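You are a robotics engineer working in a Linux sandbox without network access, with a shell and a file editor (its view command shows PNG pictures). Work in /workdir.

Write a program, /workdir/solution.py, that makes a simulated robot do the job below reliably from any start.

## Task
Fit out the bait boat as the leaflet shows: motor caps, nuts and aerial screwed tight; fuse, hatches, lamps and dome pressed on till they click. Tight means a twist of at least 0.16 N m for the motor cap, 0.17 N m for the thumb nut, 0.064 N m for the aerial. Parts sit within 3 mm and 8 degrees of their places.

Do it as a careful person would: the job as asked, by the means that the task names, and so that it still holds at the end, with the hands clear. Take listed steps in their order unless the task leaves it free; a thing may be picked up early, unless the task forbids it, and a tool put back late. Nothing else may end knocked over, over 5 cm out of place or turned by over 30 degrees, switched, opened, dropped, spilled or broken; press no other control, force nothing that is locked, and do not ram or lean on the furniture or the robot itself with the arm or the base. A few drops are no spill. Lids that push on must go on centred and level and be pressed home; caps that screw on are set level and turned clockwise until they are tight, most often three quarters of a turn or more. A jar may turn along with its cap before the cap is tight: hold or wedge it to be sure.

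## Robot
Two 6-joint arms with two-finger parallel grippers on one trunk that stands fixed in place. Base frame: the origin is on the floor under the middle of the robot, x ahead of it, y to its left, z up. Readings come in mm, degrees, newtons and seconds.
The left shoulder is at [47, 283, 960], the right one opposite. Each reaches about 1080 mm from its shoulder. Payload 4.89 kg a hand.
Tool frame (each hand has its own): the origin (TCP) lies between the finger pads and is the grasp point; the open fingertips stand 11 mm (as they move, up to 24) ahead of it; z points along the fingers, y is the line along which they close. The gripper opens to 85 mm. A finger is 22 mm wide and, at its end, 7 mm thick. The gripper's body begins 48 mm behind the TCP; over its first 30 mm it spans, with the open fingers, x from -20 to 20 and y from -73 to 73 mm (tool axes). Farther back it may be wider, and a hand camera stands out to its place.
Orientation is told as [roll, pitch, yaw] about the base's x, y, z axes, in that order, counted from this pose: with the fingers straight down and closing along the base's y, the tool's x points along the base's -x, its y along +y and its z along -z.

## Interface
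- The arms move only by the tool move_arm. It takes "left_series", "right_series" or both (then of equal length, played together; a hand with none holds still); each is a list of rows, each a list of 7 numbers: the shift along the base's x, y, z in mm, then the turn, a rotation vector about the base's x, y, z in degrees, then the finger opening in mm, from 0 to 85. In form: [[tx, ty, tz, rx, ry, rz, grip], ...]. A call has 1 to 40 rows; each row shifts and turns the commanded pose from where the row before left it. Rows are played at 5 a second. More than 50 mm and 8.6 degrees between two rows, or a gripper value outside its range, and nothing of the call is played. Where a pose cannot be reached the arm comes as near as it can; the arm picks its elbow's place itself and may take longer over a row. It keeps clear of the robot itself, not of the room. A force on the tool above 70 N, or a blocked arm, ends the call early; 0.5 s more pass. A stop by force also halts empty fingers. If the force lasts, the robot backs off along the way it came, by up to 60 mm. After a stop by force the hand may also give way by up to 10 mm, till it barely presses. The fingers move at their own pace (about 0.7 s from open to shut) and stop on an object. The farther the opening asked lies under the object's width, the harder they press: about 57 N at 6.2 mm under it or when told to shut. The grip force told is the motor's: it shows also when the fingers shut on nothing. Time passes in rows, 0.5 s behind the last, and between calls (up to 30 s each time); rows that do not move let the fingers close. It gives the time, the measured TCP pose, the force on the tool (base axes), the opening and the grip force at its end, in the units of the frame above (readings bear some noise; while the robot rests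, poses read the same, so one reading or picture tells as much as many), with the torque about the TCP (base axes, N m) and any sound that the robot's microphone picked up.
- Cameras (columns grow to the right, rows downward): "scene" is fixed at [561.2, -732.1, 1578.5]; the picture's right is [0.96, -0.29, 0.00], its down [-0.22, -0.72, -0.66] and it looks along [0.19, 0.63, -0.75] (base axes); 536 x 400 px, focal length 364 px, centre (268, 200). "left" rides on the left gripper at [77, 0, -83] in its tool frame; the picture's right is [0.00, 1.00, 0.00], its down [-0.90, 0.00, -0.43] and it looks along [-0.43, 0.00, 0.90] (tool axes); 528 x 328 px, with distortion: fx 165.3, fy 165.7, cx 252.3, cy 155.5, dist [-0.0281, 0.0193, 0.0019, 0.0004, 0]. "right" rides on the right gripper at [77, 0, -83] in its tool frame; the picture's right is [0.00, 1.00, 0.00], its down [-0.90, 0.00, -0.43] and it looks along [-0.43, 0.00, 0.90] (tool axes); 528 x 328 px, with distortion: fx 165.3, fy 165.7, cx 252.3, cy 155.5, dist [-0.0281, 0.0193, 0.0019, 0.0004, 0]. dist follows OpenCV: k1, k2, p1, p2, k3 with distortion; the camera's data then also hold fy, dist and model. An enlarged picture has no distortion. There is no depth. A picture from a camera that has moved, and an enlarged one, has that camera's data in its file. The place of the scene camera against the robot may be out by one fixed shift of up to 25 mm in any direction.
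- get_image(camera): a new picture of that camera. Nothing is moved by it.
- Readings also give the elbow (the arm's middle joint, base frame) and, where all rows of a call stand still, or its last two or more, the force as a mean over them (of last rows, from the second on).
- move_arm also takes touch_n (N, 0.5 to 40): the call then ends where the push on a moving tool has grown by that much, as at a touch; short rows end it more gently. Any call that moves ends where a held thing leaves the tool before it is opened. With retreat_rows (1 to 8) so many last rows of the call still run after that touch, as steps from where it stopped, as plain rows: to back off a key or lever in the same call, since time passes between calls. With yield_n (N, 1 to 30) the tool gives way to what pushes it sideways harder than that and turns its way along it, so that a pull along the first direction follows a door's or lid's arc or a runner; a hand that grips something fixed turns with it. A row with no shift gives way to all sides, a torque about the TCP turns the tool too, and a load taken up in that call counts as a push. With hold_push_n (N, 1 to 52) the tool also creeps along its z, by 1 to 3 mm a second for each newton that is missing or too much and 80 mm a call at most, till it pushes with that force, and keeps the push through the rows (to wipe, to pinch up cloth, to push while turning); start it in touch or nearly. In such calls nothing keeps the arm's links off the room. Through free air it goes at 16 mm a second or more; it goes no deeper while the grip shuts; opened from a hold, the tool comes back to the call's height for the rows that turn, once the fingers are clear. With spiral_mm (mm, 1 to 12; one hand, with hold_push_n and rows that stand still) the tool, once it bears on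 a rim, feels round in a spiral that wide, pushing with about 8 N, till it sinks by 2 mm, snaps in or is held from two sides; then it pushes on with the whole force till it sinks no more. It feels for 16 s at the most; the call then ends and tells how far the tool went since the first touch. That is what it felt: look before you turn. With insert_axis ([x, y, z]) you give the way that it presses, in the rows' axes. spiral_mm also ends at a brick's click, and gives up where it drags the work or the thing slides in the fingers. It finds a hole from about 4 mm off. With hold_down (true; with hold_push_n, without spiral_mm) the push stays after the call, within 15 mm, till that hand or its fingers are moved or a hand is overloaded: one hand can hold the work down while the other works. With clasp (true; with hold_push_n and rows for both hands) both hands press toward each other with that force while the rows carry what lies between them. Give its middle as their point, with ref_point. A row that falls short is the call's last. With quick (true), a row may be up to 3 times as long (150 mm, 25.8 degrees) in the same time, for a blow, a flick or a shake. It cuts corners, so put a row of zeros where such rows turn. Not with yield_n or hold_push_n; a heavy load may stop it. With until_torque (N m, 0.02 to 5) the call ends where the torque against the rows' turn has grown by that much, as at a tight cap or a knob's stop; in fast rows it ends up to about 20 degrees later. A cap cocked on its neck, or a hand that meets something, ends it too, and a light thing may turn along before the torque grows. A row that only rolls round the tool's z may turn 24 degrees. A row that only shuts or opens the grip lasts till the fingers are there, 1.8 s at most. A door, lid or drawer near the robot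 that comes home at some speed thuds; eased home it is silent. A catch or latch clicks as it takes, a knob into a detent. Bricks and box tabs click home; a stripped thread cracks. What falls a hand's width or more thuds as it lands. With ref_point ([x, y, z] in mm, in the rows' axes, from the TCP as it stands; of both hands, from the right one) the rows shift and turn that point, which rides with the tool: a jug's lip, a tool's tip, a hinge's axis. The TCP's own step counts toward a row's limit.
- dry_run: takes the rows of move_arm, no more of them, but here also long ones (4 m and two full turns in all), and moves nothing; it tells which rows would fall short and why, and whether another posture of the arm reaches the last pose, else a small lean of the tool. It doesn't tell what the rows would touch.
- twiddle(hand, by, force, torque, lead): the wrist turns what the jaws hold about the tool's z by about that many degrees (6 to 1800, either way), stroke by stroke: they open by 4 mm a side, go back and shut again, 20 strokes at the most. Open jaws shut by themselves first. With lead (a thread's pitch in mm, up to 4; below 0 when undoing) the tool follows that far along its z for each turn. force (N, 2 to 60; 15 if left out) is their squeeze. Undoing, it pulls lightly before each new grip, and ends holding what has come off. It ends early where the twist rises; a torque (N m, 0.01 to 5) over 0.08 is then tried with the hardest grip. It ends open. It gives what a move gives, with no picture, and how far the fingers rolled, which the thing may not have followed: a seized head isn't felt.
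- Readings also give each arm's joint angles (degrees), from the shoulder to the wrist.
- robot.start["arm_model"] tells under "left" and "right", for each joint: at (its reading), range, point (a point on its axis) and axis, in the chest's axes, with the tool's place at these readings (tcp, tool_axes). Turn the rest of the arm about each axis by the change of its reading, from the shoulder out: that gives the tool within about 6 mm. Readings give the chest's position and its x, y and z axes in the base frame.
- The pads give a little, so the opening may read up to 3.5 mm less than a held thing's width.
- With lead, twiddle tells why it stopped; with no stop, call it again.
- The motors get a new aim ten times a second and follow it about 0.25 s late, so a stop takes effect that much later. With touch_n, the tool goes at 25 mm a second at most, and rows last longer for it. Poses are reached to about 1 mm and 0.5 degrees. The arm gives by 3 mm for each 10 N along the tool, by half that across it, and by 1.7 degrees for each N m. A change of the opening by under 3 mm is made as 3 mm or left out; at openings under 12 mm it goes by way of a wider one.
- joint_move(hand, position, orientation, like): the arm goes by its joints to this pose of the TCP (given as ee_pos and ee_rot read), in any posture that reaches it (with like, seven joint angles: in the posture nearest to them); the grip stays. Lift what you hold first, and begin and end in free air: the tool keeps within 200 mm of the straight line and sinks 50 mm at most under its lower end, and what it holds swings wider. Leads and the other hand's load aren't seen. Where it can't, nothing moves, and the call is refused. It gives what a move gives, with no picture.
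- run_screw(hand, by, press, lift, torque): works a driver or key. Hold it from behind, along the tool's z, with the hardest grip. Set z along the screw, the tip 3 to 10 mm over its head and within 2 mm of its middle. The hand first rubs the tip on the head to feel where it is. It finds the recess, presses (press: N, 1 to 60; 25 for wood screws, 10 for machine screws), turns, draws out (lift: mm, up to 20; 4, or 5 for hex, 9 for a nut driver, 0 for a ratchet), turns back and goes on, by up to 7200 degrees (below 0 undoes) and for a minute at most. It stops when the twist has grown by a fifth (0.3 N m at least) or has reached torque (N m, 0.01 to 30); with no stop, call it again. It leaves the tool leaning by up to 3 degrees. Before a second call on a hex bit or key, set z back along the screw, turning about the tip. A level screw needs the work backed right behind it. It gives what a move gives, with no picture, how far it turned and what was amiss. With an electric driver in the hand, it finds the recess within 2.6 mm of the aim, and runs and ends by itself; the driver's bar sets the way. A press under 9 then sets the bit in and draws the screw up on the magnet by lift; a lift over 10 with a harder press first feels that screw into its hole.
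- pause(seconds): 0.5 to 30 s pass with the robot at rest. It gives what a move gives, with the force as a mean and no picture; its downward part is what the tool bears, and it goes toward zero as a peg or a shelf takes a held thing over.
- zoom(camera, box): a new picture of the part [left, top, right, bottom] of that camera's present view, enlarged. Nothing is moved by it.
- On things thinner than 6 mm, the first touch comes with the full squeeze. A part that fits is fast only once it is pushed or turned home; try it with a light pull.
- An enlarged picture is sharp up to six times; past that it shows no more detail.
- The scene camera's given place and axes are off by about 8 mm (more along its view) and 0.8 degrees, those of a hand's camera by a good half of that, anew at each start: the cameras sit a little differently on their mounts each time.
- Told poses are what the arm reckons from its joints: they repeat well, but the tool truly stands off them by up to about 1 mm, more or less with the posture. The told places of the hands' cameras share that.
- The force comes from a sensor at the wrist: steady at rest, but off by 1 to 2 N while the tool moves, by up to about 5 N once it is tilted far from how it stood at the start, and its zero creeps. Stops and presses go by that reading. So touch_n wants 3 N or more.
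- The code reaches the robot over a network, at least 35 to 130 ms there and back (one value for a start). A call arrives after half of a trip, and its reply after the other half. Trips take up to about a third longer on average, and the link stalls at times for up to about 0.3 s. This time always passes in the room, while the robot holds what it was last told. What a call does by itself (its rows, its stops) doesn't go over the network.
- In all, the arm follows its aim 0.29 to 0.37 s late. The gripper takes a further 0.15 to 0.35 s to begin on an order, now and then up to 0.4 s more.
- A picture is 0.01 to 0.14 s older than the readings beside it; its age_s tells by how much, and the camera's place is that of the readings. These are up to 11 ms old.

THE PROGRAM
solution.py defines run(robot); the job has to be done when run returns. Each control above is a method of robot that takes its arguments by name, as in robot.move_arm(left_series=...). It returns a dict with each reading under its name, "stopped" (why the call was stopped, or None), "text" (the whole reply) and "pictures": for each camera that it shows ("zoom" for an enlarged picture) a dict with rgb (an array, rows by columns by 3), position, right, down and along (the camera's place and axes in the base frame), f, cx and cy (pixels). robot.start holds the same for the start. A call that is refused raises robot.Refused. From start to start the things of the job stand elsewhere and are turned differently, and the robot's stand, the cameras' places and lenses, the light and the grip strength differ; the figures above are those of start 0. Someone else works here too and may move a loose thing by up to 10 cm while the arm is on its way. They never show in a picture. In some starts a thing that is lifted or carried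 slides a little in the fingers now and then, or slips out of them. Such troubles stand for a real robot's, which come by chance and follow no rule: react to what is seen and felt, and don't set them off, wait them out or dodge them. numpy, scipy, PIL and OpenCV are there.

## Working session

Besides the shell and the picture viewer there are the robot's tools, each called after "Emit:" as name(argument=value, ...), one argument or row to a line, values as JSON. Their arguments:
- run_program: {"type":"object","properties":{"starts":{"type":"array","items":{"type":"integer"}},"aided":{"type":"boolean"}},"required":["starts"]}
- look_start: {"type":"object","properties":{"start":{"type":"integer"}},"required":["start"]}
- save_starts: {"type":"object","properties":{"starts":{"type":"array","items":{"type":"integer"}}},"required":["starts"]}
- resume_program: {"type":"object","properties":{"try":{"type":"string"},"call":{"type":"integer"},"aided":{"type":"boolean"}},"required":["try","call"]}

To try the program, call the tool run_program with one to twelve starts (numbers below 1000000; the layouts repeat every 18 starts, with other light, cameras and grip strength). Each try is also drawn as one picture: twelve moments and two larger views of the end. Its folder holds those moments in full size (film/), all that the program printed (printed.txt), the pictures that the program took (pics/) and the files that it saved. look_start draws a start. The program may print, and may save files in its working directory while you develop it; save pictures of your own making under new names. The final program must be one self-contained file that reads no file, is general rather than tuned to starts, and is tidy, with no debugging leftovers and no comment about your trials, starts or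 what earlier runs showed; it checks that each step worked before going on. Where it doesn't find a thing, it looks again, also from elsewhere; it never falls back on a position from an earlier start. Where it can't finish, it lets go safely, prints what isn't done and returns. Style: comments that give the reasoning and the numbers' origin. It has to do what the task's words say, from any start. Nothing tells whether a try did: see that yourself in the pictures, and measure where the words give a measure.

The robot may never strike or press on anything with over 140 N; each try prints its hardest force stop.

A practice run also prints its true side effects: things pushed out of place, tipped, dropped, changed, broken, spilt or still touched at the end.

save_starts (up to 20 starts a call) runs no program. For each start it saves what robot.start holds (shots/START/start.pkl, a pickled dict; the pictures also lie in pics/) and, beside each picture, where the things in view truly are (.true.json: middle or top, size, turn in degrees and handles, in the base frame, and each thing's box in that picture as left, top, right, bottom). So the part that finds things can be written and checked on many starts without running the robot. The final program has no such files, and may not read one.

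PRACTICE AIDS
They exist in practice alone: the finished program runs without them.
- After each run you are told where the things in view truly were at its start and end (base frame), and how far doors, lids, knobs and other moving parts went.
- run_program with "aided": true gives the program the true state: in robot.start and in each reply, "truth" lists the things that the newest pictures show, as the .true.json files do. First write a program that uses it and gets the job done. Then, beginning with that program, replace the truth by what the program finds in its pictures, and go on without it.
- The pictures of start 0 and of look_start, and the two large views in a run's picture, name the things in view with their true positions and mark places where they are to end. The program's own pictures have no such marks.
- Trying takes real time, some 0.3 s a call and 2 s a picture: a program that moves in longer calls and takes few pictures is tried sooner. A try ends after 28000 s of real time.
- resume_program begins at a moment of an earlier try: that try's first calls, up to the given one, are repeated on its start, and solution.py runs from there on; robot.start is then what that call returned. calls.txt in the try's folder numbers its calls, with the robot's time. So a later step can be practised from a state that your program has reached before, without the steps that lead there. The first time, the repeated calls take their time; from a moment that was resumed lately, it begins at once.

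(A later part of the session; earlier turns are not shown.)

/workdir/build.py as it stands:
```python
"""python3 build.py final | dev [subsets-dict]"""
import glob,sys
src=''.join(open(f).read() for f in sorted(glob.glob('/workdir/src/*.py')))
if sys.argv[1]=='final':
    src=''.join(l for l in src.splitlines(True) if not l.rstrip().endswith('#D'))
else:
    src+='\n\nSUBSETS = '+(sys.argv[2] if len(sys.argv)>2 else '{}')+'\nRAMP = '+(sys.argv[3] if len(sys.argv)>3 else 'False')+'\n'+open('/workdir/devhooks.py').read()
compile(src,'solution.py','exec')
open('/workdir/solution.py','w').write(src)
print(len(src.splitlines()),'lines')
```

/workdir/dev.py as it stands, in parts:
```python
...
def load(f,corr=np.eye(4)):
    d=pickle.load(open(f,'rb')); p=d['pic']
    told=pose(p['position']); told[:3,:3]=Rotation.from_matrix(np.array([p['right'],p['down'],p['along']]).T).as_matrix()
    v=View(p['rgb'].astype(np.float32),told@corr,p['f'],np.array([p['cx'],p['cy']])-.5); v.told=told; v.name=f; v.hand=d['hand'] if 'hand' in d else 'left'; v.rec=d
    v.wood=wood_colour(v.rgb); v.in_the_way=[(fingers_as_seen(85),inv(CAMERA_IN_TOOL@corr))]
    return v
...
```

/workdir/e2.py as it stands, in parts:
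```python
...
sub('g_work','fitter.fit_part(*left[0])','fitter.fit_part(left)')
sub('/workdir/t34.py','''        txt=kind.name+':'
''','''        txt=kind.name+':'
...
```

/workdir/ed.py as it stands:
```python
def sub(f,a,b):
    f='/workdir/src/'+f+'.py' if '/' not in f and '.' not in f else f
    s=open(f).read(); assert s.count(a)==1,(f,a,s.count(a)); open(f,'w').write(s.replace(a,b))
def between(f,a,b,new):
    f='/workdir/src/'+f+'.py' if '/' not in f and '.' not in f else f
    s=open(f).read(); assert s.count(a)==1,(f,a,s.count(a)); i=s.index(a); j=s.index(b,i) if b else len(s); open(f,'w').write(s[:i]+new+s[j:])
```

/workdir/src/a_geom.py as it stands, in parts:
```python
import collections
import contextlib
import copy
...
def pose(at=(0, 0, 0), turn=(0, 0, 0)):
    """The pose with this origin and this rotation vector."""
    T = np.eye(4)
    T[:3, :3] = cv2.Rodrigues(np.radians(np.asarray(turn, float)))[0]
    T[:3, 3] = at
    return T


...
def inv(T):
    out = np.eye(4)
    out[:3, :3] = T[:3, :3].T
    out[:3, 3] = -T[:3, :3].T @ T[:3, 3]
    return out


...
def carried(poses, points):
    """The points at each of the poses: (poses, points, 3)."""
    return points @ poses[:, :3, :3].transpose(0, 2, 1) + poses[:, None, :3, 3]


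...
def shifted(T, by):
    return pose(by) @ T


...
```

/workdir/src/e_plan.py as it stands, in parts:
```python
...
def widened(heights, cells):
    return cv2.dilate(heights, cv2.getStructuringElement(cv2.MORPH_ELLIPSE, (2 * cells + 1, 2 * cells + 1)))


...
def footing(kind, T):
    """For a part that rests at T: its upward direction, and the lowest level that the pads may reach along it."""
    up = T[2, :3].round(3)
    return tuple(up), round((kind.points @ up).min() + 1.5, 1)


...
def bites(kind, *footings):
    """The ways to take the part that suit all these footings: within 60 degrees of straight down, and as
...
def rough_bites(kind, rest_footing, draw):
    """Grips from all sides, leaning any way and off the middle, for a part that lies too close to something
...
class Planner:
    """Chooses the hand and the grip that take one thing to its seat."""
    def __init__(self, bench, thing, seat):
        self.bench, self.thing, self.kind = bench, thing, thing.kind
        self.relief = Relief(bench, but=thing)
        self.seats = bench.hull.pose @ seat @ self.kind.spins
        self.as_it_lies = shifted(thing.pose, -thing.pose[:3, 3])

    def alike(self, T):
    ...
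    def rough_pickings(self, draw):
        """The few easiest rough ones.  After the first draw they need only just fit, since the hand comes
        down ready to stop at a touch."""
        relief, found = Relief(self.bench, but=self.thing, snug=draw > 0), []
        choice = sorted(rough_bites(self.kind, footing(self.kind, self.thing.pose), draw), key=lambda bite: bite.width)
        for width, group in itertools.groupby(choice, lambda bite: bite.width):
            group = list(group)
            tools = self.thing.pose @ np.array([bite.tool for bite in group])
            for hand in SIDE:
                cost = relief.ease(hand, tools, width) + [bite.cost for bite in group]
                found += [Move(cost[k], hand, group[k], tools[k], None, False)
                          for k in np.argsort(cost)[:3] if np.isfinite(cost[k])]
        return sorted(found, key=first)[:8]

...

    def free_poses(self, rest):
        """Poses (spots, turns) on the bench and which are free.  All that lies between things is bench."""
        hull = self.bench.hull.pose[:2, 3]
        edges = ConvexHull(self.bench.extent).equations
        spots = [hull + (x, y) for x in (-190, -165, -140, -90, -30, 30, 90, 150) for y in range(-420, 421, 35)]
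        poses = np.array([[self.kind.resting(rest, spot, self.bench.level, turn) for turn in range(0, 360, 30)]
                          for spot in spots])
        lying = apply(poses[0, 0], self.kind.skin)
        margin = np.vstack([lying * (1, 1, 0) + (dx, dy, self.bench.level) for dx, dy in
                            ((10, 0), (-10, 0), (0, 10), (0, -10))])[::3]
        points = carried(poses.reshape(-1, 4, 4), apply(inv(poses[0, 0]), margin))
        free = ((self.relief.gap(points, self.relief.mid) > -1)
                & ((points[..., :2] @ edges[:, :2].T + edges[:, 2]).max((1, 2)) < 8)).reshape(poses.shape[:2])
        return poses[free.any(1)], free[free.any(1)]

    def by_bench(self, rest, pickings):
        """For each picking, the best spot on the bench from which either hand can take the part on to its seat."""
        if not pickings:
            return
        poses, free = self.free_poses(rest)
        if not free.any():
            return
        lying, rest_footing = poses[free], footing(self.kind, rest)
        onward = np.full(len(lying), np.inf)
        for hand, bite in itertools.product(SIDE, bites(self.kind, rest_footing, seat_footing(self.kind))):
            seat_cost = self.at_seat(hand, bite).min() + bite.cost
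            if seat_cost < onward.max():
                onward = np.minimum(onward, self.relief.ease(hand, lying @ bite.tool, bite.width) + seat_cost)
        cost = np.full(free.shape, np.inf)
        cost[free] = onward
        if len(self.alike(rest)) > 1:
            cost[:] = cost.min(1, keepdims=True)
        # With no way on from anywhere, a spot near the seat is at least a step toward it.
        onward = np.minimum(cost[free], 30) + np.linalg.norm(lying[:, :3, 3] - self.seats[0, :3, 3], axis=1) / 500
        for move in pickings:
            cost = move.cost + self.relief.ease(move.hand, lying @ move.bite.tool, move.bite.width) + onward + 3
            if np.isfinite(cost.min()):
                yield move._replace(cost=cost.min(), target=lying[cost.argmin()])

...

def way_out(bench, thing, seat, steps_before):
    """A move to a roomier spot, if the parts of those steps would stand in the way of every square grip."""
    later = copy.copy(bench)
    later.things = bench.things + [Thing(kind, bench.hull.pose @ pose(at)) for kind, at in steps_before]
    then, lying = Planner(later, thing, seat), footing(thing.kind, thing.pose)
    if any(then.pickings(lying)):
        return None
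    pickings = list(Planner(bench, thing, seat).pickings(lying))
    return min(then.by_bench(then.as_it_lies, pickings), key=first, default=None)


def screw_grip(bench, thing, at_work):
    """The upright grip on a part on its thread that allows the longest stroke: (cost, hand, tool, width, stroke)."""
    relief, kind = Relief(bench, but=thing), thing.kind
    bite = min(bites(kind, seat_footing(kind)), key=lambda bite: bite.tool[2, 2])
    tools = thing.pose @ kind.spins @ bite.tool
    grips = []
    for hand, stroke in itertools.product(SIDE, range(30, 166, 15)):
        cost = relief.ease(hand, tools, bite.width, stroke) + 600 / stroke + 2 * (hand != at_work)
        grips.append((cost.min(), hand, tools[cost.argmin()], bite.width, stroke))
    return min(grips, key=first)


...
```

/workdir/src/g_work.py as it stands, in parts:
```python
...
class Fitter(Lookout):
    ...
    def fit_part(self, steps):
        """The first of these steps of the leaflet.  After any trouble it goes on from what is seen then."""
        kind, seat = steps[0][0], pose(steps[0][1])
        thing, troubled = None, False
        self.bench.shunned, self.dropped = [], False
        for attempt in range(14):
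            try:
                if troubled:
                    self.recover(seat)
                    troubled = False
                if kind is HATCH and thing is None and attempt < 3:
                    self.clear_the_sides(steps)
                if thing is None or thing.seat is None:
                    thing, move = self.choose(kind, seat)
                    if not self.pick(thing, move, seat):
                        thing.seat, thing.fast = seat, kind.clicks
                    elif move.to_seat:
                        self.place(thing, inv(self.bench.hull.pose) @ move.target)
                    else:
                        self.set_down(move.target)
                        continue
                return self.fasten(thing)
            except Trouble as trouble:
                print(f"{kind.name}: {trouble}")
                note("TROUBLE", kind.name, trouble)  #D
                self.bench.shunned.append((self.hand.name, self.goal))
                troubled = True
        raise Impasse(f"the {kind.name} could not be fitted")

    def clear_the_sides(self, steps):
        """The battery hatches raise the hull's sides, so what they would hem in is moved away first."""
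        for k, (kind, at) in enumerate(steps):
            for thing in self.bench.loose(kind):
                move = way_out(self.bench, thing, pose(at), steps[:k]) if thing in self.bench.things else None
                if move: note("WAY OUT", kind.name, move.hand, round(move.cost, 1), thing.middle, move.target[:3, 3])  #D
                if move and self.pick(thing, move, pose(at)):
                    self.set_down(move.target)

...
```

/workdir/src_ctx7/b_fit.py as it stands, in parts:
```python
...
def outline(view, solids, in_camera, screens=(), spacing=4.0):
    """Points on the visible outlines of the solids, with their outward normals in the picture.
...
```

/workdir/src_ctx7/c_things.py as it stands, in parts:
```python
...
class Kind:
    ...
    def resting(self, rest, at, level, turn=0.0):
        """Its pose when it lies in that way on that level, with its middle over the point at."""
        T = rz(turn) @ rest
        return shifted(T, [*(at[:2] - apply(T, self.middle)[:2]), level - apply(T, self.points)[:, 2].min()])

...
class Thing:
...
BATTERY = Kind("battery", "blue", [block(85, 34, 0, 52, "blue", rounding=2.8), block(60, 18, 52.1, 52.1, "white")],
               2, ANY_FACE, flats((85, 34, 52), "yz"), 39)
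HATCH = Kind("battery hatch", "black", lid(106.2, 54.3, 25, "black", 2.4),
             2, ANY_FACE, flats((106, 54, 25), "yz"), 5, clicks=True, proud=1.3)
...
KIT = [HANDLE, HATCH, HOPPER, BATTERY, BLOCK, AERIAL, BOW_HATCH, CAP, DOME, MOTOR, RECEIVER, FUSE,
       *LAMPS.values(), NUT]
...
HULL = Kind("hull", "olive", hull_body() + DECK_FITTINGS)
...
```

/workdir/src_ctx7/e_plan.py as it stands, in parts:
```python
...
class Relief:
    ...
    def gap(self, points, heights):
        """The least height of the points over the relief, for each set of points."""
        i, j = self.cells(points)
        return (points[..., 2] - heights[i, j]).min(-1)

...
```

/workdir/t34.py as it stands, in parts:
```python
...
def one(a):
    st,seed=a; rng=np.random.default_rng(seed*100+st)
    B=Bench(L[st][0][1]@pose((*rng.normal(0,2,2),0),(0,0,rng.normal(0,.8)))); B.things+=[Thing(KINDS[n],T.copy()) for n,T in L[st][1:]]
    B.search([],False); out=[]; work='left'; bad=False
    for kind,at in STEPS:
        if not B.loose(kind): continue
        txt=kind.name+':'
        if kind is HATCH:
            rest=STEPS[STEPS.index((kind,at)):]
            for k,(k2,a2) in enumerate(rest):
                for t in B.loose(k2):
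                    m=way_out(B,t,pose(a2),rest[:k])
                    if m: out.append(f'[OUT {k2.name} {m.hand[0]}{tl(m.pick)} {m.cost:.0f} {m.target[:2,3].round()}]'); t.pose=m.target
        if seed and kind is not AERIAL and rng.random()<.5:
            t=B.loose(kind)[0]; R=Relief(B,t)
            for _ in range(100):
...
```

View /workdir/v/a.png

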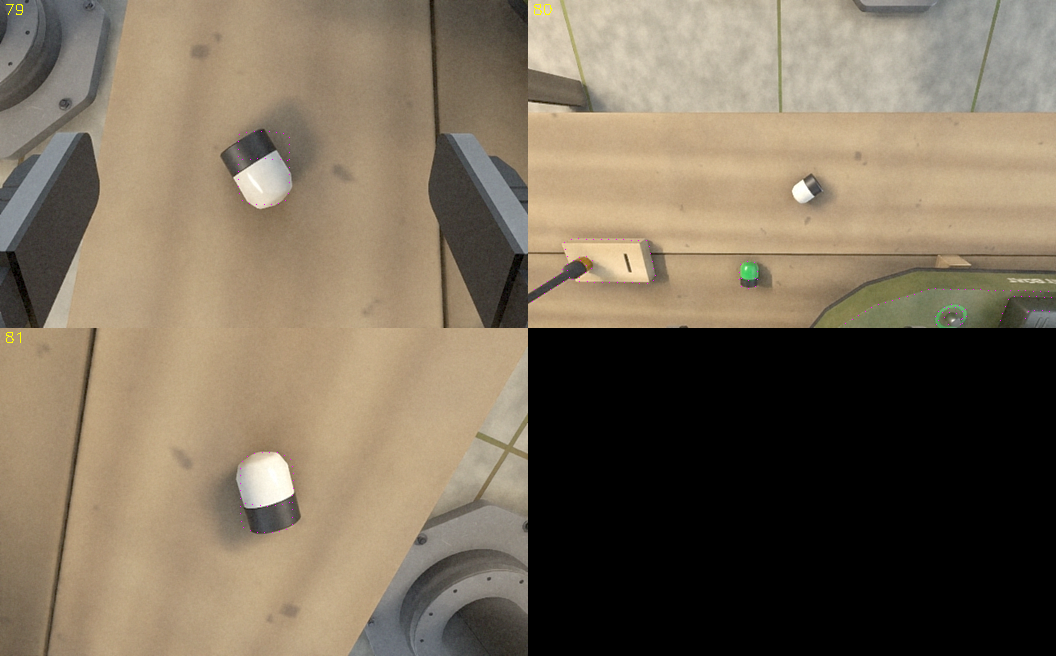

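```bash
cd /workdir; cat > e3.py <<'E'
from ed import *
between('e_plan','    def free_poses(','        lying, rest_footing = poses[free]','''    def free_poses(self, rest, margin):
        """Poses (spots, turns) on the bench and which are free.  All that lies between things is bench."""
        hull = self.bench.hull.pose[:2, 3]
        edges = ConvexHull(self.bench.extent).equations
        spots = [hull + (x, y) for x in (-190, -165, -140, -90, -30, 30, 90, 150) for y in range(-420, 421, 35)]
        poses = np.array([[self.kind.resting(rest, spot, self.bench.level, turn) for turn in range(0, 360, 30)]
                          for spot in spots])
        points = carried(poses.reshape(-1, 4, 4), self.kind.skin)
        points[..., 2] = self.bench.level
        free = ((self.relief.gap(points, widened(self.relief.height, margin // 2)) > -1)
                & ((points[..., :2] @ edges[:, :2].T + edges[:, 2]).max((1, 2)) < 0)).reshape(poses.shape[:2])
        return poses[free.any(1)], free[free.any(1)]

    def by_bench(self, rest, pickings, margin=14):
        """For each picking, the best spot on the bench from which either hand can take the part on to its seat."""
        if not pickings:
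            return
        poses, free = self.free_poses(rest, margin)
        if not free.any():
            return
''')
between('e_plan','def way_out(','def screw_grip(','''def way_out(bench, thing, seat, steps_before):
    """A move to a roomy spot, if the parts of those steps would leave hardly any grip on the thing."""
    def planner_among(things):
        later = copy.copy(bench)
        later.things = things + [Thing(kind, bench.hull.pose @ pose(at)) for kind, at in steps_before]
        return Planner(later, thing, seat)

    now, lying = Planner(bench, thing, seat), footing(thing.kind, thing.pose)
    then = planner_among([other for other in bench.things if other.seat is not None or other.kind not in KIT])
    if any(then.pickings(lying)):
        return None
    pickings, left = list(now.pickings(lying)) + now.rough_pickings(0), then.rough_pickings(0)
    if len(left) >= min(len(pickings), 5):
        return None
    return min(planner_among(bench.things).by_bench(now.as_it_lies, pickings, margin=28), key=first, default=None)


''')
sub('g_work','if kind is HATCH and thing is None','if kind is BATTERY and thing is None')
sub('g_work','The battery hatches raise the hull\'s sides, so','The batteries and their hatches raise the hull\'s sides, so')
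sub('/workdir/t34.py','if kind is HATCH:','if kind is BATTERY:')
E
python3 e3.py; time timeout 570 python3 t34.py 0,1
```

```text
1/0 [OUT dome r0 8 [552. 184.]] fuse:r0/0(16)>r45/45(13) red lamp:~r0/0(22)>r45/45(11) aerial:r15/15(4)
2/0 thumb nut:r15/15(5) white lamp:r15/15(16)>l45/45(11) aerial:r15/15(4) dome:r15/15(4)
3/0 fuse:r30/60(14) white lamp:r0/0(14)>r45/45(11) green lamp:~r0/0(22)>r45/45(11) aerial:l15/15(4) dome:r30/30(8)
4/0 fuse:r30/60(14) aerial:l15/15(5) dome:l15/15(4)
5/0 fuse:r30/60(15) red lamp:r0/0(14)>r45/45(11) aerial:r15/15(4) dome:r15/15(6)
6/0 battery hatch:~l20/20(24)>l0/0(0) fuse:r30/60(14) white lamp:r0/0(14)>l45/45(11) aerial:r15/15(4)
7/0 fuse:r0/0(16)>r45/45(13) red lamp:r0/0(15)>r45/45(11) aerial:r15/15(4)
8/0 [OUT thumb nut l10 15 [792. 223.]] fuse:l0/0(16)>l45/45(13) white lamp:~l10/10(26)>l45/45(11) red lamp:r0/0(14)>r45/45(11) aerial:r15/15(5)
9/0 fuse:r0/0(16)>r45/45(13) white lamp:r30/60(13) green lamp:r0/0(14)>r45/45(11) red lamp:r0/0(15)>r45/45(11) aerial:l15/15(4)
10/0 fuse:r45/45(13) receiver:~r20/20(16)>r0/0(0) white lamp:r30/60(13) green lamp:~r10/10(24)>r45/45(11) red lamp:r0/0(14)>r45/45(11) aerial:l15/15(4)
11/0 battery hatch:~l10/10(13)>l0/0(0) hopper:r45/45(12) green lamp:r0/0(14)>r45/45(11) red lamp:r0/0(14)>r45/45(11)
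12/0 red lamp:r0/0(14)>r45/45(11)
13/0 fuse:r0/0(16)>r45/45(13) aerial:r15/15(4)
14/0 fuse:r30/60(14) green lamp:r0/0(14)>r45/45(11) red lamp:r0/0(14)>r45/45(11)
15/0 [OUT dome l0 7 [623. 272.]] fuse:r45/45(13) green lamp:r0/0(14)>r45/45(11) aerial:r15/15(5)
16/0 battery hatch:l30/30(5) fuse:r30/60(15) aerial:l15/15(5)
17/0 fuse:~r0/0(22)>r45/45(13) hopper:r30/30(11) aerial:r15/15(5)
real	1m33.438s
user	3m0.370s
sys	0m2.843s
```

```bash
cd /workdir; python3 build.py dev; (for l in 15 8; do timeout 1500 python3 mock.py $l > mock_$l.txt 2>&1; cp mockrun/log.txt mocklog_$l.txt; done &) ; cat src/b_fit.py
```

```text
2046 lines


# ----------------------------------------------------------------------------------------------
# Shapes.  Every thing is a list of convex solids, whose outlines can be laid over a picture.
# ----------------------------------------------------------------------------------------------
class Solid:
    def __init__(self, points, colour=None, outline=True, hollow=False):
        self.points = np.asarray(points, float)
        self.colour = colour
        self.outline = outline
        self.hollow = hollow
        self.flat = np.linalg.svd(self.points - self.points.mean(0))[1][2] < 1e-6
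        if not self.flat:
            self.planes = np.unique(ConvexHull(self.points).equations.round(5), axis=0)

    def hides(self, eye, points):
        """Which points are hidden from the eye by this solid, shrunk by 0.4 mm to spare its skin."""
        if self.flat or self.hollow:
            return np.zeros(len(points), bool)
        depth = points @ self.planes[:, :3].T + self.planes[:, 3] + 0.4
        rate = (eye - points) @ self.planes[:, :3].T
        t = -depth / np.where(np.abs(rate) < 1e-9, 1e-9, rate)
        enter = np.where(rate < 0, t, 0).max(1)
        leave = np.where(rate >= 0, t, 1).min(1)
        return np.maximum(enter, 0) < np.minimum(leave, 1)


def lathe(profile, colour=None, at=(0, 0), sides=36, **more):
    """A body turned about z from (radius, z) pairs; a single pair gives a flat disc."""
    a = np.arange(sides) * 2 * np.pi / sides
    rings = [np.c_[at[0] + r * np.cos(a), at[1] + r * np.sin(a), np.full(sides, z)]
             for r, z in profile]
    return Solid(np.vstack(rings), colour, **more)


def block(length, width, low, high, colour=None, at=(0, 0), rounding=0.0, **more):
    """A box with its edges rounded; with low == high, a flat rectangle."""
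    ball = [unit(d) for d in itertools.product((0, 1), repeat=3) if any(d)] if rounding else [np.zeros(3)]
    half = np.array([length, width, high - low]) / 2 - rounding
    points = [np.array(s) * (half + rounding * d)
              for s in itertools.product((-1, 1), repeat=3) for d in ball]
    return Solid(np.unique(points, axis=0) + [at[0], at[1], (low + high) / 2], colour, **more)


def skin(solids, spacing):
    """Points on the solids' surfaces, about that far apart."""
    bodies = [solid.points for solid in solids if not solid.flat]
    points = list(bodies)
    for body in bodies:
        for corners in body[ConvexHull(body).simplices]:
            n = int(2 * np.linalg.norm(corners - np.roll(corners, 1, 0), axis=1).max() / spacing) + 1
            i, j = np.triu_indices(n + 1)
            points.append(np.c_[i, j - i, n - j] @ corners / n)
    points = np.vstack(points)
    return points[np.unique(np.round(points / spacing), axis=0, return_index=True)[1]]


class View:
    """One picture with the pose of its camera (x right, y down, z along)."""

    def __init__(self, rgb, camera, f, centre):
        self.rgb, self.camera, self.f, self.centre = rgb, camera, f, centre
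        self.size = np.array(rgb.shape[1::-1])
        self.in_the_way = []  # (solids, pose in the camera's frame) of the fingers and their load

    @property
    def eye(self):
        return self.camera[:3, 3]

    def pixels(self, in_camera):
        return self.centre + self.f * in_camera[..., :2] / np.maximum(in_camera[..., 2:], 1.0)

    def project(self, points):
        return self.pixels(apply(inv(self.camera), points))

    def inside(self, pixels, margin=0):
        return ((pixels >= margin) & (pixels <= self.size - 1 - margin)).all(-1)

    def on_level(self, pixels, z):
        """Where the rays through these pixels meet the level z."""
        pixels = np.asarray(pixels, float)
        rays = np.concatenate([(pixels - self.centre) / self.f, np.ones_like(pixels[..., :1])], -1)
        rays = rays @ self.camera[:3, :3].T
        return self.camera[:3, 3] + rays * (z - self.camera[2, 3]) / np.minimum(rays[..., 2:], -1e-3)


def before_camera(corners, near=25.0):
    """The corners, in a camera's frame, of what is left of a convex body beyond a plane just before the lens."""
    ahead, behind = corners[corners[:, 2] >= near], corners[corners[:, 2] < near]
    share = (ahead[:, None, 2:] - near) / (ahead[:, None, 2:] - behind[:, 2:])
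    return np.vstack([ahead, (ahead[:, None] + share * (behind - ahead[:, None])).reshape(-1, 3)])


def outline(view, solids, in_camera, screens=(), spacing=4.0):
    """Points on the visible outlines of the solids, with their outward normals in the picture.

    in_camera is the pose of the solids in the camera's frame; screens are (solids, pose in the
    camera's frame) of other things that may stand in the way.
    """
    points, normals = [np.zeros((0, 3))], [np.zeros((0, 2))]
    for solid in solids:
        seen = before_camera(apply(in_camera, solid.points))
        if not solid.outline or len(seen) < 3:
            continue
        ring = seen[cv2.convexHull(view.pixels(seen).astype(np.float32), returnPoints=False)[:, 0]]
        onward = np.roll(ring, -1, 0)
        step = view.pixels(onward) - view.pixels(ring)
        length = np.maximum(np.linalg.norm(step, axis=1), 1e-9)
        ends = np.cumsum(length)
        along = np.arange(spacing / 2, ends[-1], spacing)
        k = np.searchsorted(ends, along)
        behind = ((ends[k] - along) / length[k])[:, None]
        a, b = behind / ring[k, 2:], (1 - behind) / onward[k, 2:]  # even steps in the picture, not in space
        points.append((a * ring[k] + b * onward[k]) / (a + b))
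        normals.append(step[k][:, ::-1] * [1, -1] / length[k][:, None])
    points, normals = np.concatenate(points), np.concatenate(normals)
    keep = view.inside(view.pixels(points), 3)
    points = apply(inv(in_camera), points)
    for group, where in [(solids, in_camera), *screens]:
        eye = inv(where)[:3, 3]
        local = apply(inv(where) @ in_camera, points)
        for solid in group:
            keep[keep] = ~solid.hides(eye, local[keep])
    return points[keep], normals[keep]


def contrast_of(change, brightness):
    """How strong a change of colour is as an edge.  Changes of hue count double, since shadows change only
    the brightness; the contrast is relative to the local brightness, so that edges in the shade count as well."""
    grey = change.mean(-1, keepdims=True)
    return np.sqrt(grey[..., 0] ** 2 + 4 * ((change - grey) ** 2).sum(-1)) / np.sqrt(brightness + 15) / 10


def clearness(contrast):
    return np.clip((contrast - 0.04) / 0.12, 0, 1)  # the grain stays under 0.04


def nearest_edges(view, pixels, normals, reach):
    """For each point: how far out along its normal the best edge within reach lies, and how clear it is."""
    offsets = np.arange(-2 * reach - 2, 2 * reach + 3) / 2
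    tangents = normals[:, ::-1] * [1, -1]
    strip = 0
    for aside in (-1.3, 0, 1.3):
        at = (pixels + aside * tangents)[:, None] + offsets[None, :, None] * normals[:, None]
        strip = strip + cv2.remap(view.rgb, at.astype(np.float32), None, cv2.INTER_LINEAR,
                                  borderMode=cv2.BORDER_REPLICATE) / 3
    offsets, contrast = offsets[2:-2], contrast_of(strip[:, 4:] - strip[:, :-4], strip.mean((1, 2))[:, None])
    middle = contrast[:, 1:-1]
    peaks = (middle >= contrast[:, :-2]) & (middle > contrast[:, 2:])
    worth = peaks * np.sqrt(middle) * np.exp(-0.5 * (offsets[1:-1] / (0.7 * reach)) ** 2)
    k, rows = worth.argmax(1) + 1, np.arange(len(pixels))
    a, b, c = contrast[rows, k - 1], contrast[rows, k], contrast[rows, k + 1]
    fine = np.clip(0.5 * (a - c) / np.minimum(a - 2 * b + c, -1e-6), -0.5, 0.5)
    return offsets[k] + fine / 2, clearness(b) * peaks.any(1)


@functools.lru_cache(16)
def edge_maps(view):
    """For a loose and a strict tolerance, and for 12 directions of the normal: how clear an edge lies near each pixel."""
    smooth = cv2.GaussianBlur(view.rgb, (0, 0), 0.8)
    across, down = (cv2.Sobel(smooth, -1, *order) / 4 for order in ((1, 0), (0, 1)))
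    brightness = cv2.blur(smooth.mean(2), (7, 7))
    angles = np.radians(np.arange(0, 180, 15))
    contrast = np.array([contrast_of(np.cos(a) * across + np.sin(a) * down, brightness) for a in angles], np.float32)
    strongest, maps = contrast.max(0), []
    for a, own in zip(angles, contrast):
        step = np.round([np.sin(a), np.cos(a)]).astype(int)
        ridge = (own >= np.roll(own, step, (0, 1))) & (own >= np.roll(own, -step, (0, 1))) & (own > 0.9 * strongest)
        edges = (clearness(own) * ridge).astype(np.float32)
        maps.append([cv2.GaussianBlur(cv2.dilate(edges, np.ones((n, n))), (0, 0), n / 3) for n in (5, 3)])
    return np.array(maps).swapaxes(0, 1)


def outlines(scene, x):
    """For each item of the scene: its view, its outline's pixels and normals, and how they move with the numbers."""
    nudged = [scene(x + 0.01 * e) for e in np.eye(len(x))]
    for i, (view, solids, in_camera, screens) in enumerate(scene(x)):
        points, normals = outline(view, solids, in_camera, screens)
        if len(points):
            pixels = view.pixels(apply(in_camera, points))
            moves = np.array([view.pixels(apply(other[i][2], points)) - pixels for other in nudged]) / 0.01
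            yield view, pixels, normals, moves


def fit(scene, spread, start=0.0, reaches=(8, 5, 3, 2, 2), expected=None):
    """Adjust numbers till model outlines lie on the pictures' edges (robust Gauss-Newton).

    scene(x) gives a list of (view, solids, pose in the camera's frame, screens); spread is how far
    each number may be off what is expected, which is the start unless given.  Returns the numbers
    and the share of the outline that lies within a pixel and a half of a clear edge.
    """
    x, spread, share = np.zeros(len(spread)) + start, np.maximum(spread, 1e-3), 0.0
    expected = x if expected is None else expected
    for reach in reaches:
        found = [((moves * normals).sum(2).T, *nearest_edges(view, pixels, normals, reach))
                 for view, pixels, normals, moves in outlines(scene, x)]
        if not found:
            break
        slopes, gaps, clear = map(np.concatenate, zip(*found))
        step = np.zeros(len(x))
        for width in np.geomspace(1.2 * reach, max(0.3 * reach, 0.8), 6):
            # Neighbouring points share their errors, so each counts as good to 2 pixels only.
            weight = clear / (1 + ((gaps - slopes @ step) / width) ** 2) ** 2 / 2.0 ** 2
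            step = np.linalg.solve((slopes.T * weight) @ slopes + np.diag(spread ** -2),
                                   (slopes.T * weight) @ gaps - (x - expected) / spread ** 2)
        x = x + step
        share = float(np.mean(clear * (np.abs(gaps - slopes @ step) < 1.5)))
    return x, share


def seek(scene, spread):
    """Like fit, for numbers near zero, but it first tries thousands of them: the nearest edge may be a rib
    or a shadow, while only the true pose has edges all round."""
    spread, chance = np.array(spread, float), np.random.default_rng(0)
    expected = np.zeros(len(spread))
    parts = list(outlines(scene, expected))
    count = sum(len(pixels) for _, pixels, _, _ in parts)
    if not count:
        return expected, 0.0
    some = np.s_[::count // 400 + 1]

    def unlikely(x):
        return 0.006 * ((x / np.maximum(spread, 1e-3)) ** 2).sum(-1)

    def ranked(tries, strict):
        values = []
        for view, pixels, normals, moves in parts:
            at = np.clip(np.round(pixels[some] + np.tensordot(tries, moves[:, some], 1)), 0, view.size - 1).astype(int)
            direction = np.round(heading(normals[some].T) / 15).astype(int) % 12
            values.append(edge_maps(view)[strict][direction, at[..., 1], at[..., 0]])
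        return tries[np.argsort(unlikely(tries) - np.hstack(values).mean(1))]

    tries = chance.normal(size=(4000, len(spread))) * spread * chance.uniform(0.1, 1.6, (4000, 1))
    for strict, scatter in ((0, 0.25), (0, 0.15), (1, 0.08)):
        tries = np.repeat(ranked(tries, strict)[:40], 30, 0)
        tries += chance.normal(size=tries.shape) * spread * scatter
    found = [fit(scene, spread, x, (3, 2, 2), expected) for x in (expected, ranked(tries, 1)[0])]
    return max(found, key=lambda pair: pair[1] - unlikely(pair[0]))
```

```bash
cd /workdir; python3 - <<'E'
import glob
for f in sorted(glob.glob('src/*.py')):
    for i,l in enumerate(open(f),1):
        if len(l.rstrip())>120 and not l.rstrip().endswith('#D'): print(f,i,len(l.rstrip()),l.rstrip())
E
python3 -m pyflakes --version; python3 -m pycodestyle --version; grep -n "#D" src/*.py | grep -v "note(" | cut -c1-170; cat mock_15.txt
```

```text
src/b_fit.py 159 122     """For a loose and a strict tolerance, and for 12 directions of the normal: how clear an edge lies near each pixel."""
src/d_find.py 225 122                 screens = [*view.in_the_way, (HULL.solids, T), *((thing.kind.solids, T @ thing.seat) for thing in aboard)]
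src/e_plan.py 204 121         for hand, bite in itertools.product(SIDE, bites(self.kind, footing(self.kind, self.thing.pose), target_footing)):
src/g_work.py 329 121             return [(view, hand.load.solids, inv(view.camera) @ view.tool @ held, view.in_the_way[:1]) for view in views]
src/f_hand.py:61:        self.remarks = [ln for ln in reply["text"].splitlines() if not ln.startswith(("time", "left_", "right_", "chest", "left joints", "right joints"))
src/f_hand.py:62:        dev_clock(reply)  #D
src/f_hand.py:173:        self.truth = reply.get("truth")  #D
src/f_hand.py:182:        keep(self, view)  #D
src/g_work.py:244:             "lean", round(lean(-move.pick[:3, 2])), round(lean(-(move.target @ move.bite.tool)[:3, 2])), thing.middle)  #D
src/g_work.py:392:                 hand.reading("force"), bool(hand.reply["stopped"]))  #D
src/g_work.py:517:            f0, t0 = hand.reading("force") - unloaded, hand.reading("torque")  #D
src/g_work.py:550:    left = dev_steps(robot, left)  #D
python3.13: No module named pyflakes
python3.13: No module named pycodestyle
```

```bash
cd /workdir; cat > e4.py <<'E'
from ed import *
sub('b_fit','''    """For a loose and a strict tolerance, and for 12 directions of the normal: how clear an edge lies near each pixel."""''','''    """How clear an edge lies near each pixel: for a loose and a strict tolerance, and 12 directions of the normal."""''')
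sub('d_find','''                screens = [*view.in_the_way, (HULL.solids, T), *((thing.kind.solids, T @ thing.seat) for thing in aboard)]
''','''                screens = [*view.in_the_way, (HULL.solids, T)]
                screens += [(thing.kind.solids, T @ thing.seat) for thing in aboard]
''')
sub('e_plan','''        self.as_it_lies = shifted(thing.pose, -thing.pose[:3, 3])
''','''        self.as_it_lies, self.footing = shifted(thing.pose, -thing.pose[:3, 3]), footing(self.kind, thing.pose)
''')
sub('e_plan','bites(self.kind, footing(self.kind, self.thing.pose), target_footing)','bites(self.kind, self.footing, target_footing)')
sub('e_plan','rough_bites(self.kind, footing(self.kind, self.thing.pose), draw)','rough_bites(self.kind, self.footing, draw)')
sub('e_plan','''    now, lying = Planner(bench, thing, seat), footing(thing.kind, thing.pose)
''','''    now = Planner(bench, thing, seat)
''')
sub('e_plan','any(then.pickings(lying))','any(then.pickings(now.footing))')
sub('e_plan','list(now.pickings(lying))','list(now.pickings(now.footing))')
sub('g_work','''            return [(view, hand.load.solids, inv(view.camera) @ view.tool @ held, view.in_the_way[:1]) for view in views]''','''            return [(view, hand.load.solids, inv(view.camera) @ view.tool @ held, view.in_the_way[:1])
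                    for view in views]''')
sub('a_geom','import collections\n','''"""Fits out the bait boat in the order of its leaflet.

The hand cameras survey the bench, and each part is found by its colour and its outline.  For each step a
grip is planned on a relief of the bench; a part that lies the wrong way or hemmed in is first set down
better.  The part is measured in the fingers against the hull, lowered by touch, and then pressed till it
clicks or screwed till the twist rises.  Whatever goes wrong is met with a new look and a new plan.
"""
import collections
''')
E
python3 e4.py; sleep 420; cat mock_15.txt mock_8.txt; grep -a "WAY OUT\|TROUBLE\|MOVE" mockrun/log.txt | cut -c1-150
```

```text
sim 973 real 72 pictures 112
white lamp: it isn't where it was seen
white lamp: it isn't where it was seen
white lamp: it isn't where it was seen
white lamp: it isn't where it was seen
aerial: it doesn't come tight
aerial: it isn't where it was seen
Stopped: the aerial is nowhere to be seen.  Not fitted: aerial, dome.
sim 1391 real 112 pictures 160
 112.4 MOVE motor left cost 1.2 to seat lean 0 0 [ 614.77 -178.5   768.82]
 134.4 MOVE motor left cost 1.3 to seat lean 0 0 [607.59  27.4  768.82]
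 156.0 MOVE motor cap left cost 0.2 to seat lean 0 0 [759.52 251.76 755.77]
 204.7 MOVE motor cap left cost 0.2 to seat lean 0 0 [614.05 271.75 755.77]
 262.8 WAY OUT thumb nut left 14.8 [647.17 -43.34 746.77] [795.   219.37 741.27]
 283.8 MOVE battery left cost 1.0 to seat lean 0 0 [777.64 424.46 767.32]
 305.6 MOVE battery left cost 0.4 to seat lean 0 0 [647.17 434.32 767.32]
 328.2 MOVE battery hatch right cost 0.4 to seat lean 0 0 [ 789.69 -405.58  753.77]
 362.9 MOVE battery hatch left cost 2.1 to seat lean 15 15 [963.16 228.23 753.77]
 396.8 MOVE fuse left cost 15.9 to bench lean 0 0 [ 620.11 -238.77  745.77]
 419.2 MOVE fuse left cost 12.5 to seat lean 45 45 [ 624.89 -200.67  745.77]
 467.9 MOVE receiver right cost 5.4 to seat lean 0 0 [ 913.69 -124.09  757.27]
 498.0 MOVE bow hatch right cost 2.0 to seat lean 0 0 [ 685.11 -326.26  754.27]
 548.2 MOVE hopper right cost 1.3 to seat lean 0 0 [ 576.42 -339.92  769.32]
 571.2 MOVE handle right cost 0.3 to seat lean 0 0 [560.62  40.81 778.77]
 591.0 MOVE thumb nut right cost 1.5 to seat lean 0 0 [ 706.25 -510.26  746.77]
 660.0 MOVE thumb nut left cost 2.1 to seat lean 0 0 [795.   219.37 746.77]
 728.5 MOVE white lamp left cost 26.1 to bench lean 10 10 [988.89 154.02 752.02]
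 732.0 TROUBLE white lamp it isn't where it was seen
 738.7 MOVE white lamp left cost 13.2 to bench lean 10 10 [988.74 158.07 755.17]
 743.2 TROUBLE white lamp it isn't where it was seen
 749.1 MOVE white lamp left cost 13.3 to bench lean 10 10 [988.78 158.6  755.17]
 758.7 TROUBLE white lamp it isn't where it was seen
 769.7 MOVE white lamp left cost 13.3 to bench lean 20 20 [988.85 158.48 755.17]
 795.6 MOVE white lamp left cost 0.3 to seat lean 0 0 [795.19 219.17 755.17]
 797.9 TROUBLE white lamp it isn't where it was seen
 803.4 MOVE white lamp left cost 11.6 to seat lean 30 60 [793.15 219.47 752.02]
 852.9 MOVE green lamp right cost 13.9 to bench lean 0 0 [ 909.13 -270.14  752.02]
 880.6 MOVE green lamp right cost 10.6 to seat lean 45 45 [ 624.79 -165.6   752.02]
 916.3 MOVE red lamp right cost 14.7 to bench lean 0 0 [ 830.15 -308.26  752.02]
 935.1 MOVE red lamp right cost 10.7 to seat lean 45 45 [ 914.96 -270.71  752.02]
 975.4 MOVE aerial right cost 5.0 to seat lean 15 15 [ 633.67 -482.29  801.77]
1154.7 TROUBLE aerial it doesn't come tight
1156.3 MOVE aerial left cost 0.4 to seat lean 0 0 [839.4  142.41 893.62]
1158.2 TROUBLE aerial it isn't where it was seen
```

```bash
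cd /workdir; grep -a -A28 "MOVE aerial right" mockrun/log.txt | cut -c1-170; python3 build.py dev
```

```text
 975.4 MOVE aerial right cost 5.0 to seat lean 15 15 [ 633.67 -482.29  801.77]
 979.1    [v119]
 979.1 review aerial [-6.68 -7.65] 0.76 0.75 True
 979.1 seen [ 626.99 -489.95  801.77] [-6.68 -7.65  0.  ] 0.0
 984.1 came down [-0.09 -0.05 -0.04] 31.8 [0. 0. 0.] None
 984.8 gripped 7.12611480284439 for 7.8 [0. 0. 0.]
 991.1    [v120]
 991.1    [v121]
 991.1 load [ 0.    0.71 -0.2  -0.12  0.07  0.03] 0.6
 991.1 load [-0.66  0.74 -9.76 -0.09  0.75  0.02] 0.84
 991.1 hull [765.46 -25.71 832.92] [-0.16  0.35 -0.34 -0.03  0.08  0.05] 0.94
 994.1 touched [ 0.02 -0.01 -3.15] [-0.  0.  0.] entry 9.6 [0. 0. 0.] True
 997.4    [v122]
 997.4 hull [765.52 -25.48 833.01] [-0.23  0.06 -0.26 -0.07 -0.06 -0.06] 0.95
 997.4 on seat aerial [-1.88 -2.21 -2.64] [-0.24  0.27  0.  ] 0.92
1001.3    [v123]
1001.3 hull [765.42 -25.64 833.23] [ 0.16 -0.1  -0.04 -0.06 -0.01  0.05] 0.92
1001.3 on seat aerial [-3.37 -3.78 -0.17] [ 0.55 -0.59  0.  ] 0.91
1012.9 touch down left [ 0.03 -0.02  0.06] 0 [0. 0. 0.]
1013.6 screw grip left 165 3.6 135.0
1019.4 came down [-0.02  0.08  0.01] 31.8 [0. 0. 0.] None
1023.0 stroke 165 7.1520199180615265 [-0.02  0.08 -0.69] [0. 0. 0.] [0. 0. 0.] 0.0 [0. 0. 0.] []
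1028.0 stroke 330 5.8 [-0.02  0.08 -0.69] [0. 0. 0.] [0. 0. 0.] 0.0 [0. 0. 0.] []
1033.0 stroke 495 5.8 [-0.02  0.08 -0.69] [0. 0. 0.] [0. 0. 0.] 0.0 [0. 0. 0.] []
1038.0 stroke 660 5.8 [-0.02  0.08 -0.69] [0. 0. 0.] [0. 0. 0.] 0.0 [0. 0. 0.] []
1043.0 stroke 825 5.8 [-0.02  0.08 -0.69] [0. 0. 0.] [0. 0. 0.] 0.0 [0. 0. 0.] []
1048.0 stroke 990 5.8 [-0.02  0.08 -0.69] [0. 0. 0.] [0. 0. 0.] 0.0 [0. 0. 0.] []
1053.0 stroke 1155 5.8 [-0.02  0.08 -0.69] [0. 0. 0.] [0. 0. 0.] 0.0 [0. 0. 0.] []
1058.0 stroke 1320 5.8 [-0.02  0.08 -0.69] [0. 0. 0.] [0. 0. 0.] 0.0 [0. 0. 0.] []
2055 lines
```

Emit:
run_program(
  starts=[33,35,44,54],
)

```text
start 33: the program ran to its end; ended at 1688 s after 682 calls; force stops 0; side effects: none; picture: runs/017_start33/film.png
truly, at the start (base frame, mm): drive motor middle [887.0, 274.0, 767.0], turned -169.0 degrees; battery pack middle [609.0, 363.0, 766.0], turned -99.0 degrees; drive motor middle [517.0, 318.0, 767.0], turned 17.0 degrees; battery pack middle [909.0, 360.0, 766.0], turned 40.0 degrees; receiver middle [902.0, -46.0, 756.0], turned 102.0 degrees; bait hopper middle [525.0, -47.0, 768.0], turned 178.0 degrees; carry handle middle [516.0, 159.0, 777.0], turned -94.0 degrees; motor cap middle [649.0, 500.0, 754.0], turned 163.0 degrees; battery hatch middle [738.0, 411.0, 752.0], turned -83.0 degrees; thumb nut middle [675.0, -258.0, 745.0], turned -107.0 degrees; motor cap middle [527.0, 383.0, 754.0], turned -81.0 degrees; battery hatch middle [822.0, -354.0, 752.0], turned 172.0 degrees; thumb nut middle [546.0, -172.0, 745.0], turned 59.0 degrees; fuse middle [572.0, -449.0, 744.0], turned -151.0 degrees; bow hatch middle [663.0, -426.0, 753.0], turned 92.0 degrees; red lamp middle [768.0, -250.0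, 751.0], turned -107.0 degrees
truly, at the end (base frame, mm): drive motor middle [649.0, 134.0, 829.0], turned 56.0 degrees; battery pack middle [788.0, 23.0, 826.0], turned 90.0 degrees; drive motor middle [780.0, 133.0, 829.0], turned 77.0 degrees; battery pack middle [641.0, 25.0, 826.0], turned 90.0 degrees; receiver middle [714.0, -128.0, 836.0], turned -90.0 degrees; bait hopper middle [715.0, 24.0, 826.0], turned 89.0 degrees; carry handle middle [714.0, 25.0, 881.0], turned 90.0 degrees; motor cap middle [781.0, 134.0, 847.0], turned 47.0 degrees; battery hatch middle [787.0, 24.0, 845.0], turned 90.0 degrees; thumb nut middle [715.0, 126.0, 857.0], turned -85.0 degrees; motor cap middle [649.0, 134.0, 847.0], turned -49.0 degrees; battery hatch middle [641.0, 24.0, 845.0], turned 90.0 degrees; thumb nut middle [714.0, -78.0, 857.0], turned -24.0 degrees; bow hatch middle [714.0, -141.0, 845.0], turned -90.0 degrees; red lamp middle [788.0, -76.0, 847.0], turned -105.0 degrees; green lamp middle [640.0, -76.0, 847.0], turned 95.0 degrees
battery: the fingers didn't close on it as they should
battery: it isn't where it was seen
aerial: it doesn't sit on its seat as it should

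start 35: the program ran to its end; ended at 1373 s after 597 calls; force stops 0; side effects: none; picture: runs/017_start35/film.png
truly, at the start (base frame, mm): drive motor middle [673.0, 377.0, 767.0], turned -103.0 degrees; battery pack middle [869.0, 371.0, 766.0], turned 60.0 degrees; drive motor middle [919.0, 171.0, 767.0], turned -31.0 degrees; battery pack middle [611.0, 323.0, 766.0], turned -176.0 degrees; receiver middle [780.0, -486.0, 756.0], turned 52.0 degrees; bait hopper middle [602.0, -167.0, 768.0], turned -89.0 degrees; carry handle middle [613.0, 82.0, 777.0], turned -96.0 degrees; motor cap middle [663.0, 451.0, 754.0], turned -153.0 degrees; battery hatch middle [760.0, 278.0, 752.0], turned -10.0 degrees; thumb nut middle [585.0, -76.0, 745.0], turned -57.0 degrees; motor cap middle [571.0, 246.0, 754.0], turned -144.0 degrees; battery hatch middle [953.0, -378.0, 752.0], turned 64.0 degrees; thumb nut middle [556.0, -325.0, 745.0], turned -55.0 degrees; fuse middle [624.0, -480.0, 744.0], turned -44.0 degrees; bow hatch middle [795.0, -361.0, 753.0], turned -12.0 degrees; red lamp middle [869.0, -439.0, 751.0], turned -136.0 degrees
truly, at the end (base frame, mm): drive motor middle [829.0, 85.0, 829.0], turned -42.0 degrees; battery pack middle [836.0, -25.0, 826.0], turned 91.0 degrees; drive motor middle [697.0, 83.0, 829.0], turned -164.0 degrees; battery pack middle [692.0, -26.0, 826.0], turned -90.0 degrees; receiver middle [764.0, -177.0, 836.0], turned 90.0 degrees; bait hopper middle [765.0, -24.0, 826.0], turned -90.0 degrees; carry handle middle [764.0, -25.0, 881.0], turned -89.0 degrees; motor cap middle [697.0, 84.0, 847.0], turned -132.0 degrees; battery hatch middle [837.0, -25.0, 845.0], turned 90.0 degrees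; thumb nut middle [763.0, 76.0, 857.0], turned 81.0 degrees; motor cap middle [829.0, 85.0, 847.0], turned 84.0 degrees; battery hatch middle [691.0, -26.0, 845.0], turned 91.0 degrees; thumb nut middle [764.0, -128.0, 857.0], turned -132.0 degrees; fuse middle [765.0, -210.0, 836.0], turned 90.0 degrees; bow hatch middle [765.0, -191.0, 845.0], turned -90.0 degrees; red lamp middle [838.0, -125.0, 847.0], turned -70.0 degrees
motor cap: it isn't where it was seen

start 44: the program ran to its end; ended at 1562 s after 666 calls; force stops 0; side effects: none; picture: runs/017_start44/film.png
truly, at the start (base frame, mm): drive motor middle [615.0, -178.0, 767.0], turned 83.0 degrees; battery pack middle [647.0, 434.0, 766.0], turned 72.0 degrees; drive motor middle [608.0, 28.0, 767.0], turned -86.0 degrees; battery pack middle [778.0, 424.0, 766.0], turned 55.0 degrees; receiver middle [913.0, -124.0, 756.0], turned 144.0 degrees; bait hopper middle [575.0, -339.0, 768.0], turned 133.0 degrees; carry handle middle [561.0, 41.0, 777.0], turned -92.0 degrees; motor cap middle [614.0, 272.0, 754.0], turned 178.0 degrees; battery hatch middle [963.0, 228.0, 752.0], turned -161.0 degrees; thumb nut middle [647.0, -43.0, 745.0], turned -90.0 degrees; motor cap middle [759.0, 252.0, 754.0], turned -6.0 degrees; battery hatch middle [789.0, -406.0, 752.0], turned -85.0 degrees; thumb nut middle [706.0, -509.0, 745.0], turned 9.0 degrees; fuse middle [620.0, -238.0, 744.0], turned -177.0 degrees; bow hatch middle [685.0, -326.0, 753.0], turned 117.0 degrees; red lamp middle [830.0, -308.0, 751.0], turned 159.0 degrees
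truly, at the end (base frame, mm): drive motor middle [698.0, 86.0, 829.0], turned -23.0 degrees; battery pack middle [692.0, -25.0, 826.0], turned -89.0 degrees; drive motor middle [830.0, 87.0, 829.0], turned -26.0 degrees; battery pack middle [837.0, -24.0, 826.0], turned -89.0 degrees; bait hopper middle [765.0, -23.0, 826.0], turned 90.0 degrees; carry handle middle [764.0, -23.0, 881.0], turned 90.0 degrees; motor cap middle [829.0, 86.0, 847.0], turned 63.0 degrees; battery hatch middle [691.0, -25.0, 845.0], turned 90.0 degrees; thumb nut middle [763.0, 78.0, 857.0], turned 172.0 degrees; motor cap middle [697.0, 85.0, 847.0], turned 43.0 degrees; battery hatch middle [837.0, -24.0, 845.0], turned 90.0 degrees; thumb nut middle [765.0, -126.0, 857.0], turned -65.0 degrees; fuse middle [766.0, -208.0, 837.0], turned 90.0 degrees; bow hatch middle [765.0, -189.0, 845.0], turned 90.0 degrees; red lamp middle [839.0, -124.0, 847.0], turned -117.0 degrees; green lamp middle [691.0, -125.0, 847.0], turned 115.0 degrees
receiver: the fingers didn't close on it as they should

start 54: the program ran to its end; ended at 1539 s after 665 calls; force stops 0; side effects: none; picture: runs/017_start54/film.png
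truly, at the start (base frame, mm): drive motor middle [648.0, 285.0, 767.0], turned -141.0 degrees; battery pack middle [773.0, 342.0, 766.0], turned 41.0 degrees; drive motor middle [873.0, 338.0, 767.0], turned 73.0 degrees; battery pack middle [798.0, 479.0, 766.0], turned -175.0 degrees; receiver middle [795.0, -440.0, 756.0], turned 87.0 degrees; bait hopper middle [637.0, -117.0, 768.0], turned 55.0 degrees; carry handle middle [643.0, 102.0, 777.0], turned -94.0 degrees; motor cap middle [698.0, 462.0, 754.0], turned 157.0 degrees; battery hatch middle [977.0, 375.0, 752.0], turned -163.0 degrees; thumb nut middle [695.0, -16.0, 745.0], turned -101.0 degrees; motor cap middle [626.0, 376.0, 754.0], turned -66.0 degrees; battery hatch middle [872.0, -344.0, 752.0], turned -14.0 degrees; thumb nut middle [667.0, -208.0, 745.0], turned 82.0 degrees; fuse middle [596.0, -241.0, 744.0], turned -172.0 degrees; bow hatch middle [896.0, -485.0, 753.0], turned 100.0 degrees; red lamp middle [984.0, -188.0, 751.0], turned -146.0 degrees
truly, at the end (base frame, mm): drive motor middle [881.0, 135.0, 829.0], turned -80.0 degrees; battery pack middle [742.0, 25.0, 826.0], turned 90.0 degrees; drive motor middle [749.0, 135.0, 829.0], turned -76.0 degrees; battery pack middle [887.0, 25.0, 826.0], turned -90.0 degrees; receiver middle [813.0, -127.0, 836.0], turned 90.0 degrees; bait hopper middle [816.0, 25.0, 826.0], turned -90.0 degrees; carry handle middle [814.0, 24.0, 881.0], turned 89.0 degrees; motor cap middle [881.0, 134.0, 847.0], turned 84.0 degrees; battery hatch middle [888.0, 24.0, 845.0], turned 89.0 degrees; thumb nut middle [815.0, 127.0, 857.0], turned 52.0 degrees; motor cap middle [749.0, 135.0, 847.0], turned -34.0 degrees; battery hatch middle [742.0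, 25.0, 845.0], turned -90.0 degrees; thumb nut middle [814.0, -77.0, 857.0], turned -5.0 degrees; fuse middle [814.0, -159.0, 836.0], turned 90.0 degrees; bow hatch middle [814.0, -140.0, 845.0], turned -90.0 degrees; red lamp middle [888.0, -76.0, 847.0], turned -72.0 degrees
white lamp: it isn't where it was seen
green lamp: it isn't where it was seen
dome: no grip reaches it
dome: no grip reaches it
dome: no grip reaches it
dome: no grip reaches it
dome: no grip reaches it
dome: no grip reaches it
dome: no grip reaches it
dome: no grip reaches it
dome: no grip reaches it
dome: no grip reaches it
dome: no grip reaches it
dome: no grip reaches it
dome: no grip reaches it
dome: no grip reaches it
Stopped: the dome could not be fitted.  Not fitted: dome.
```

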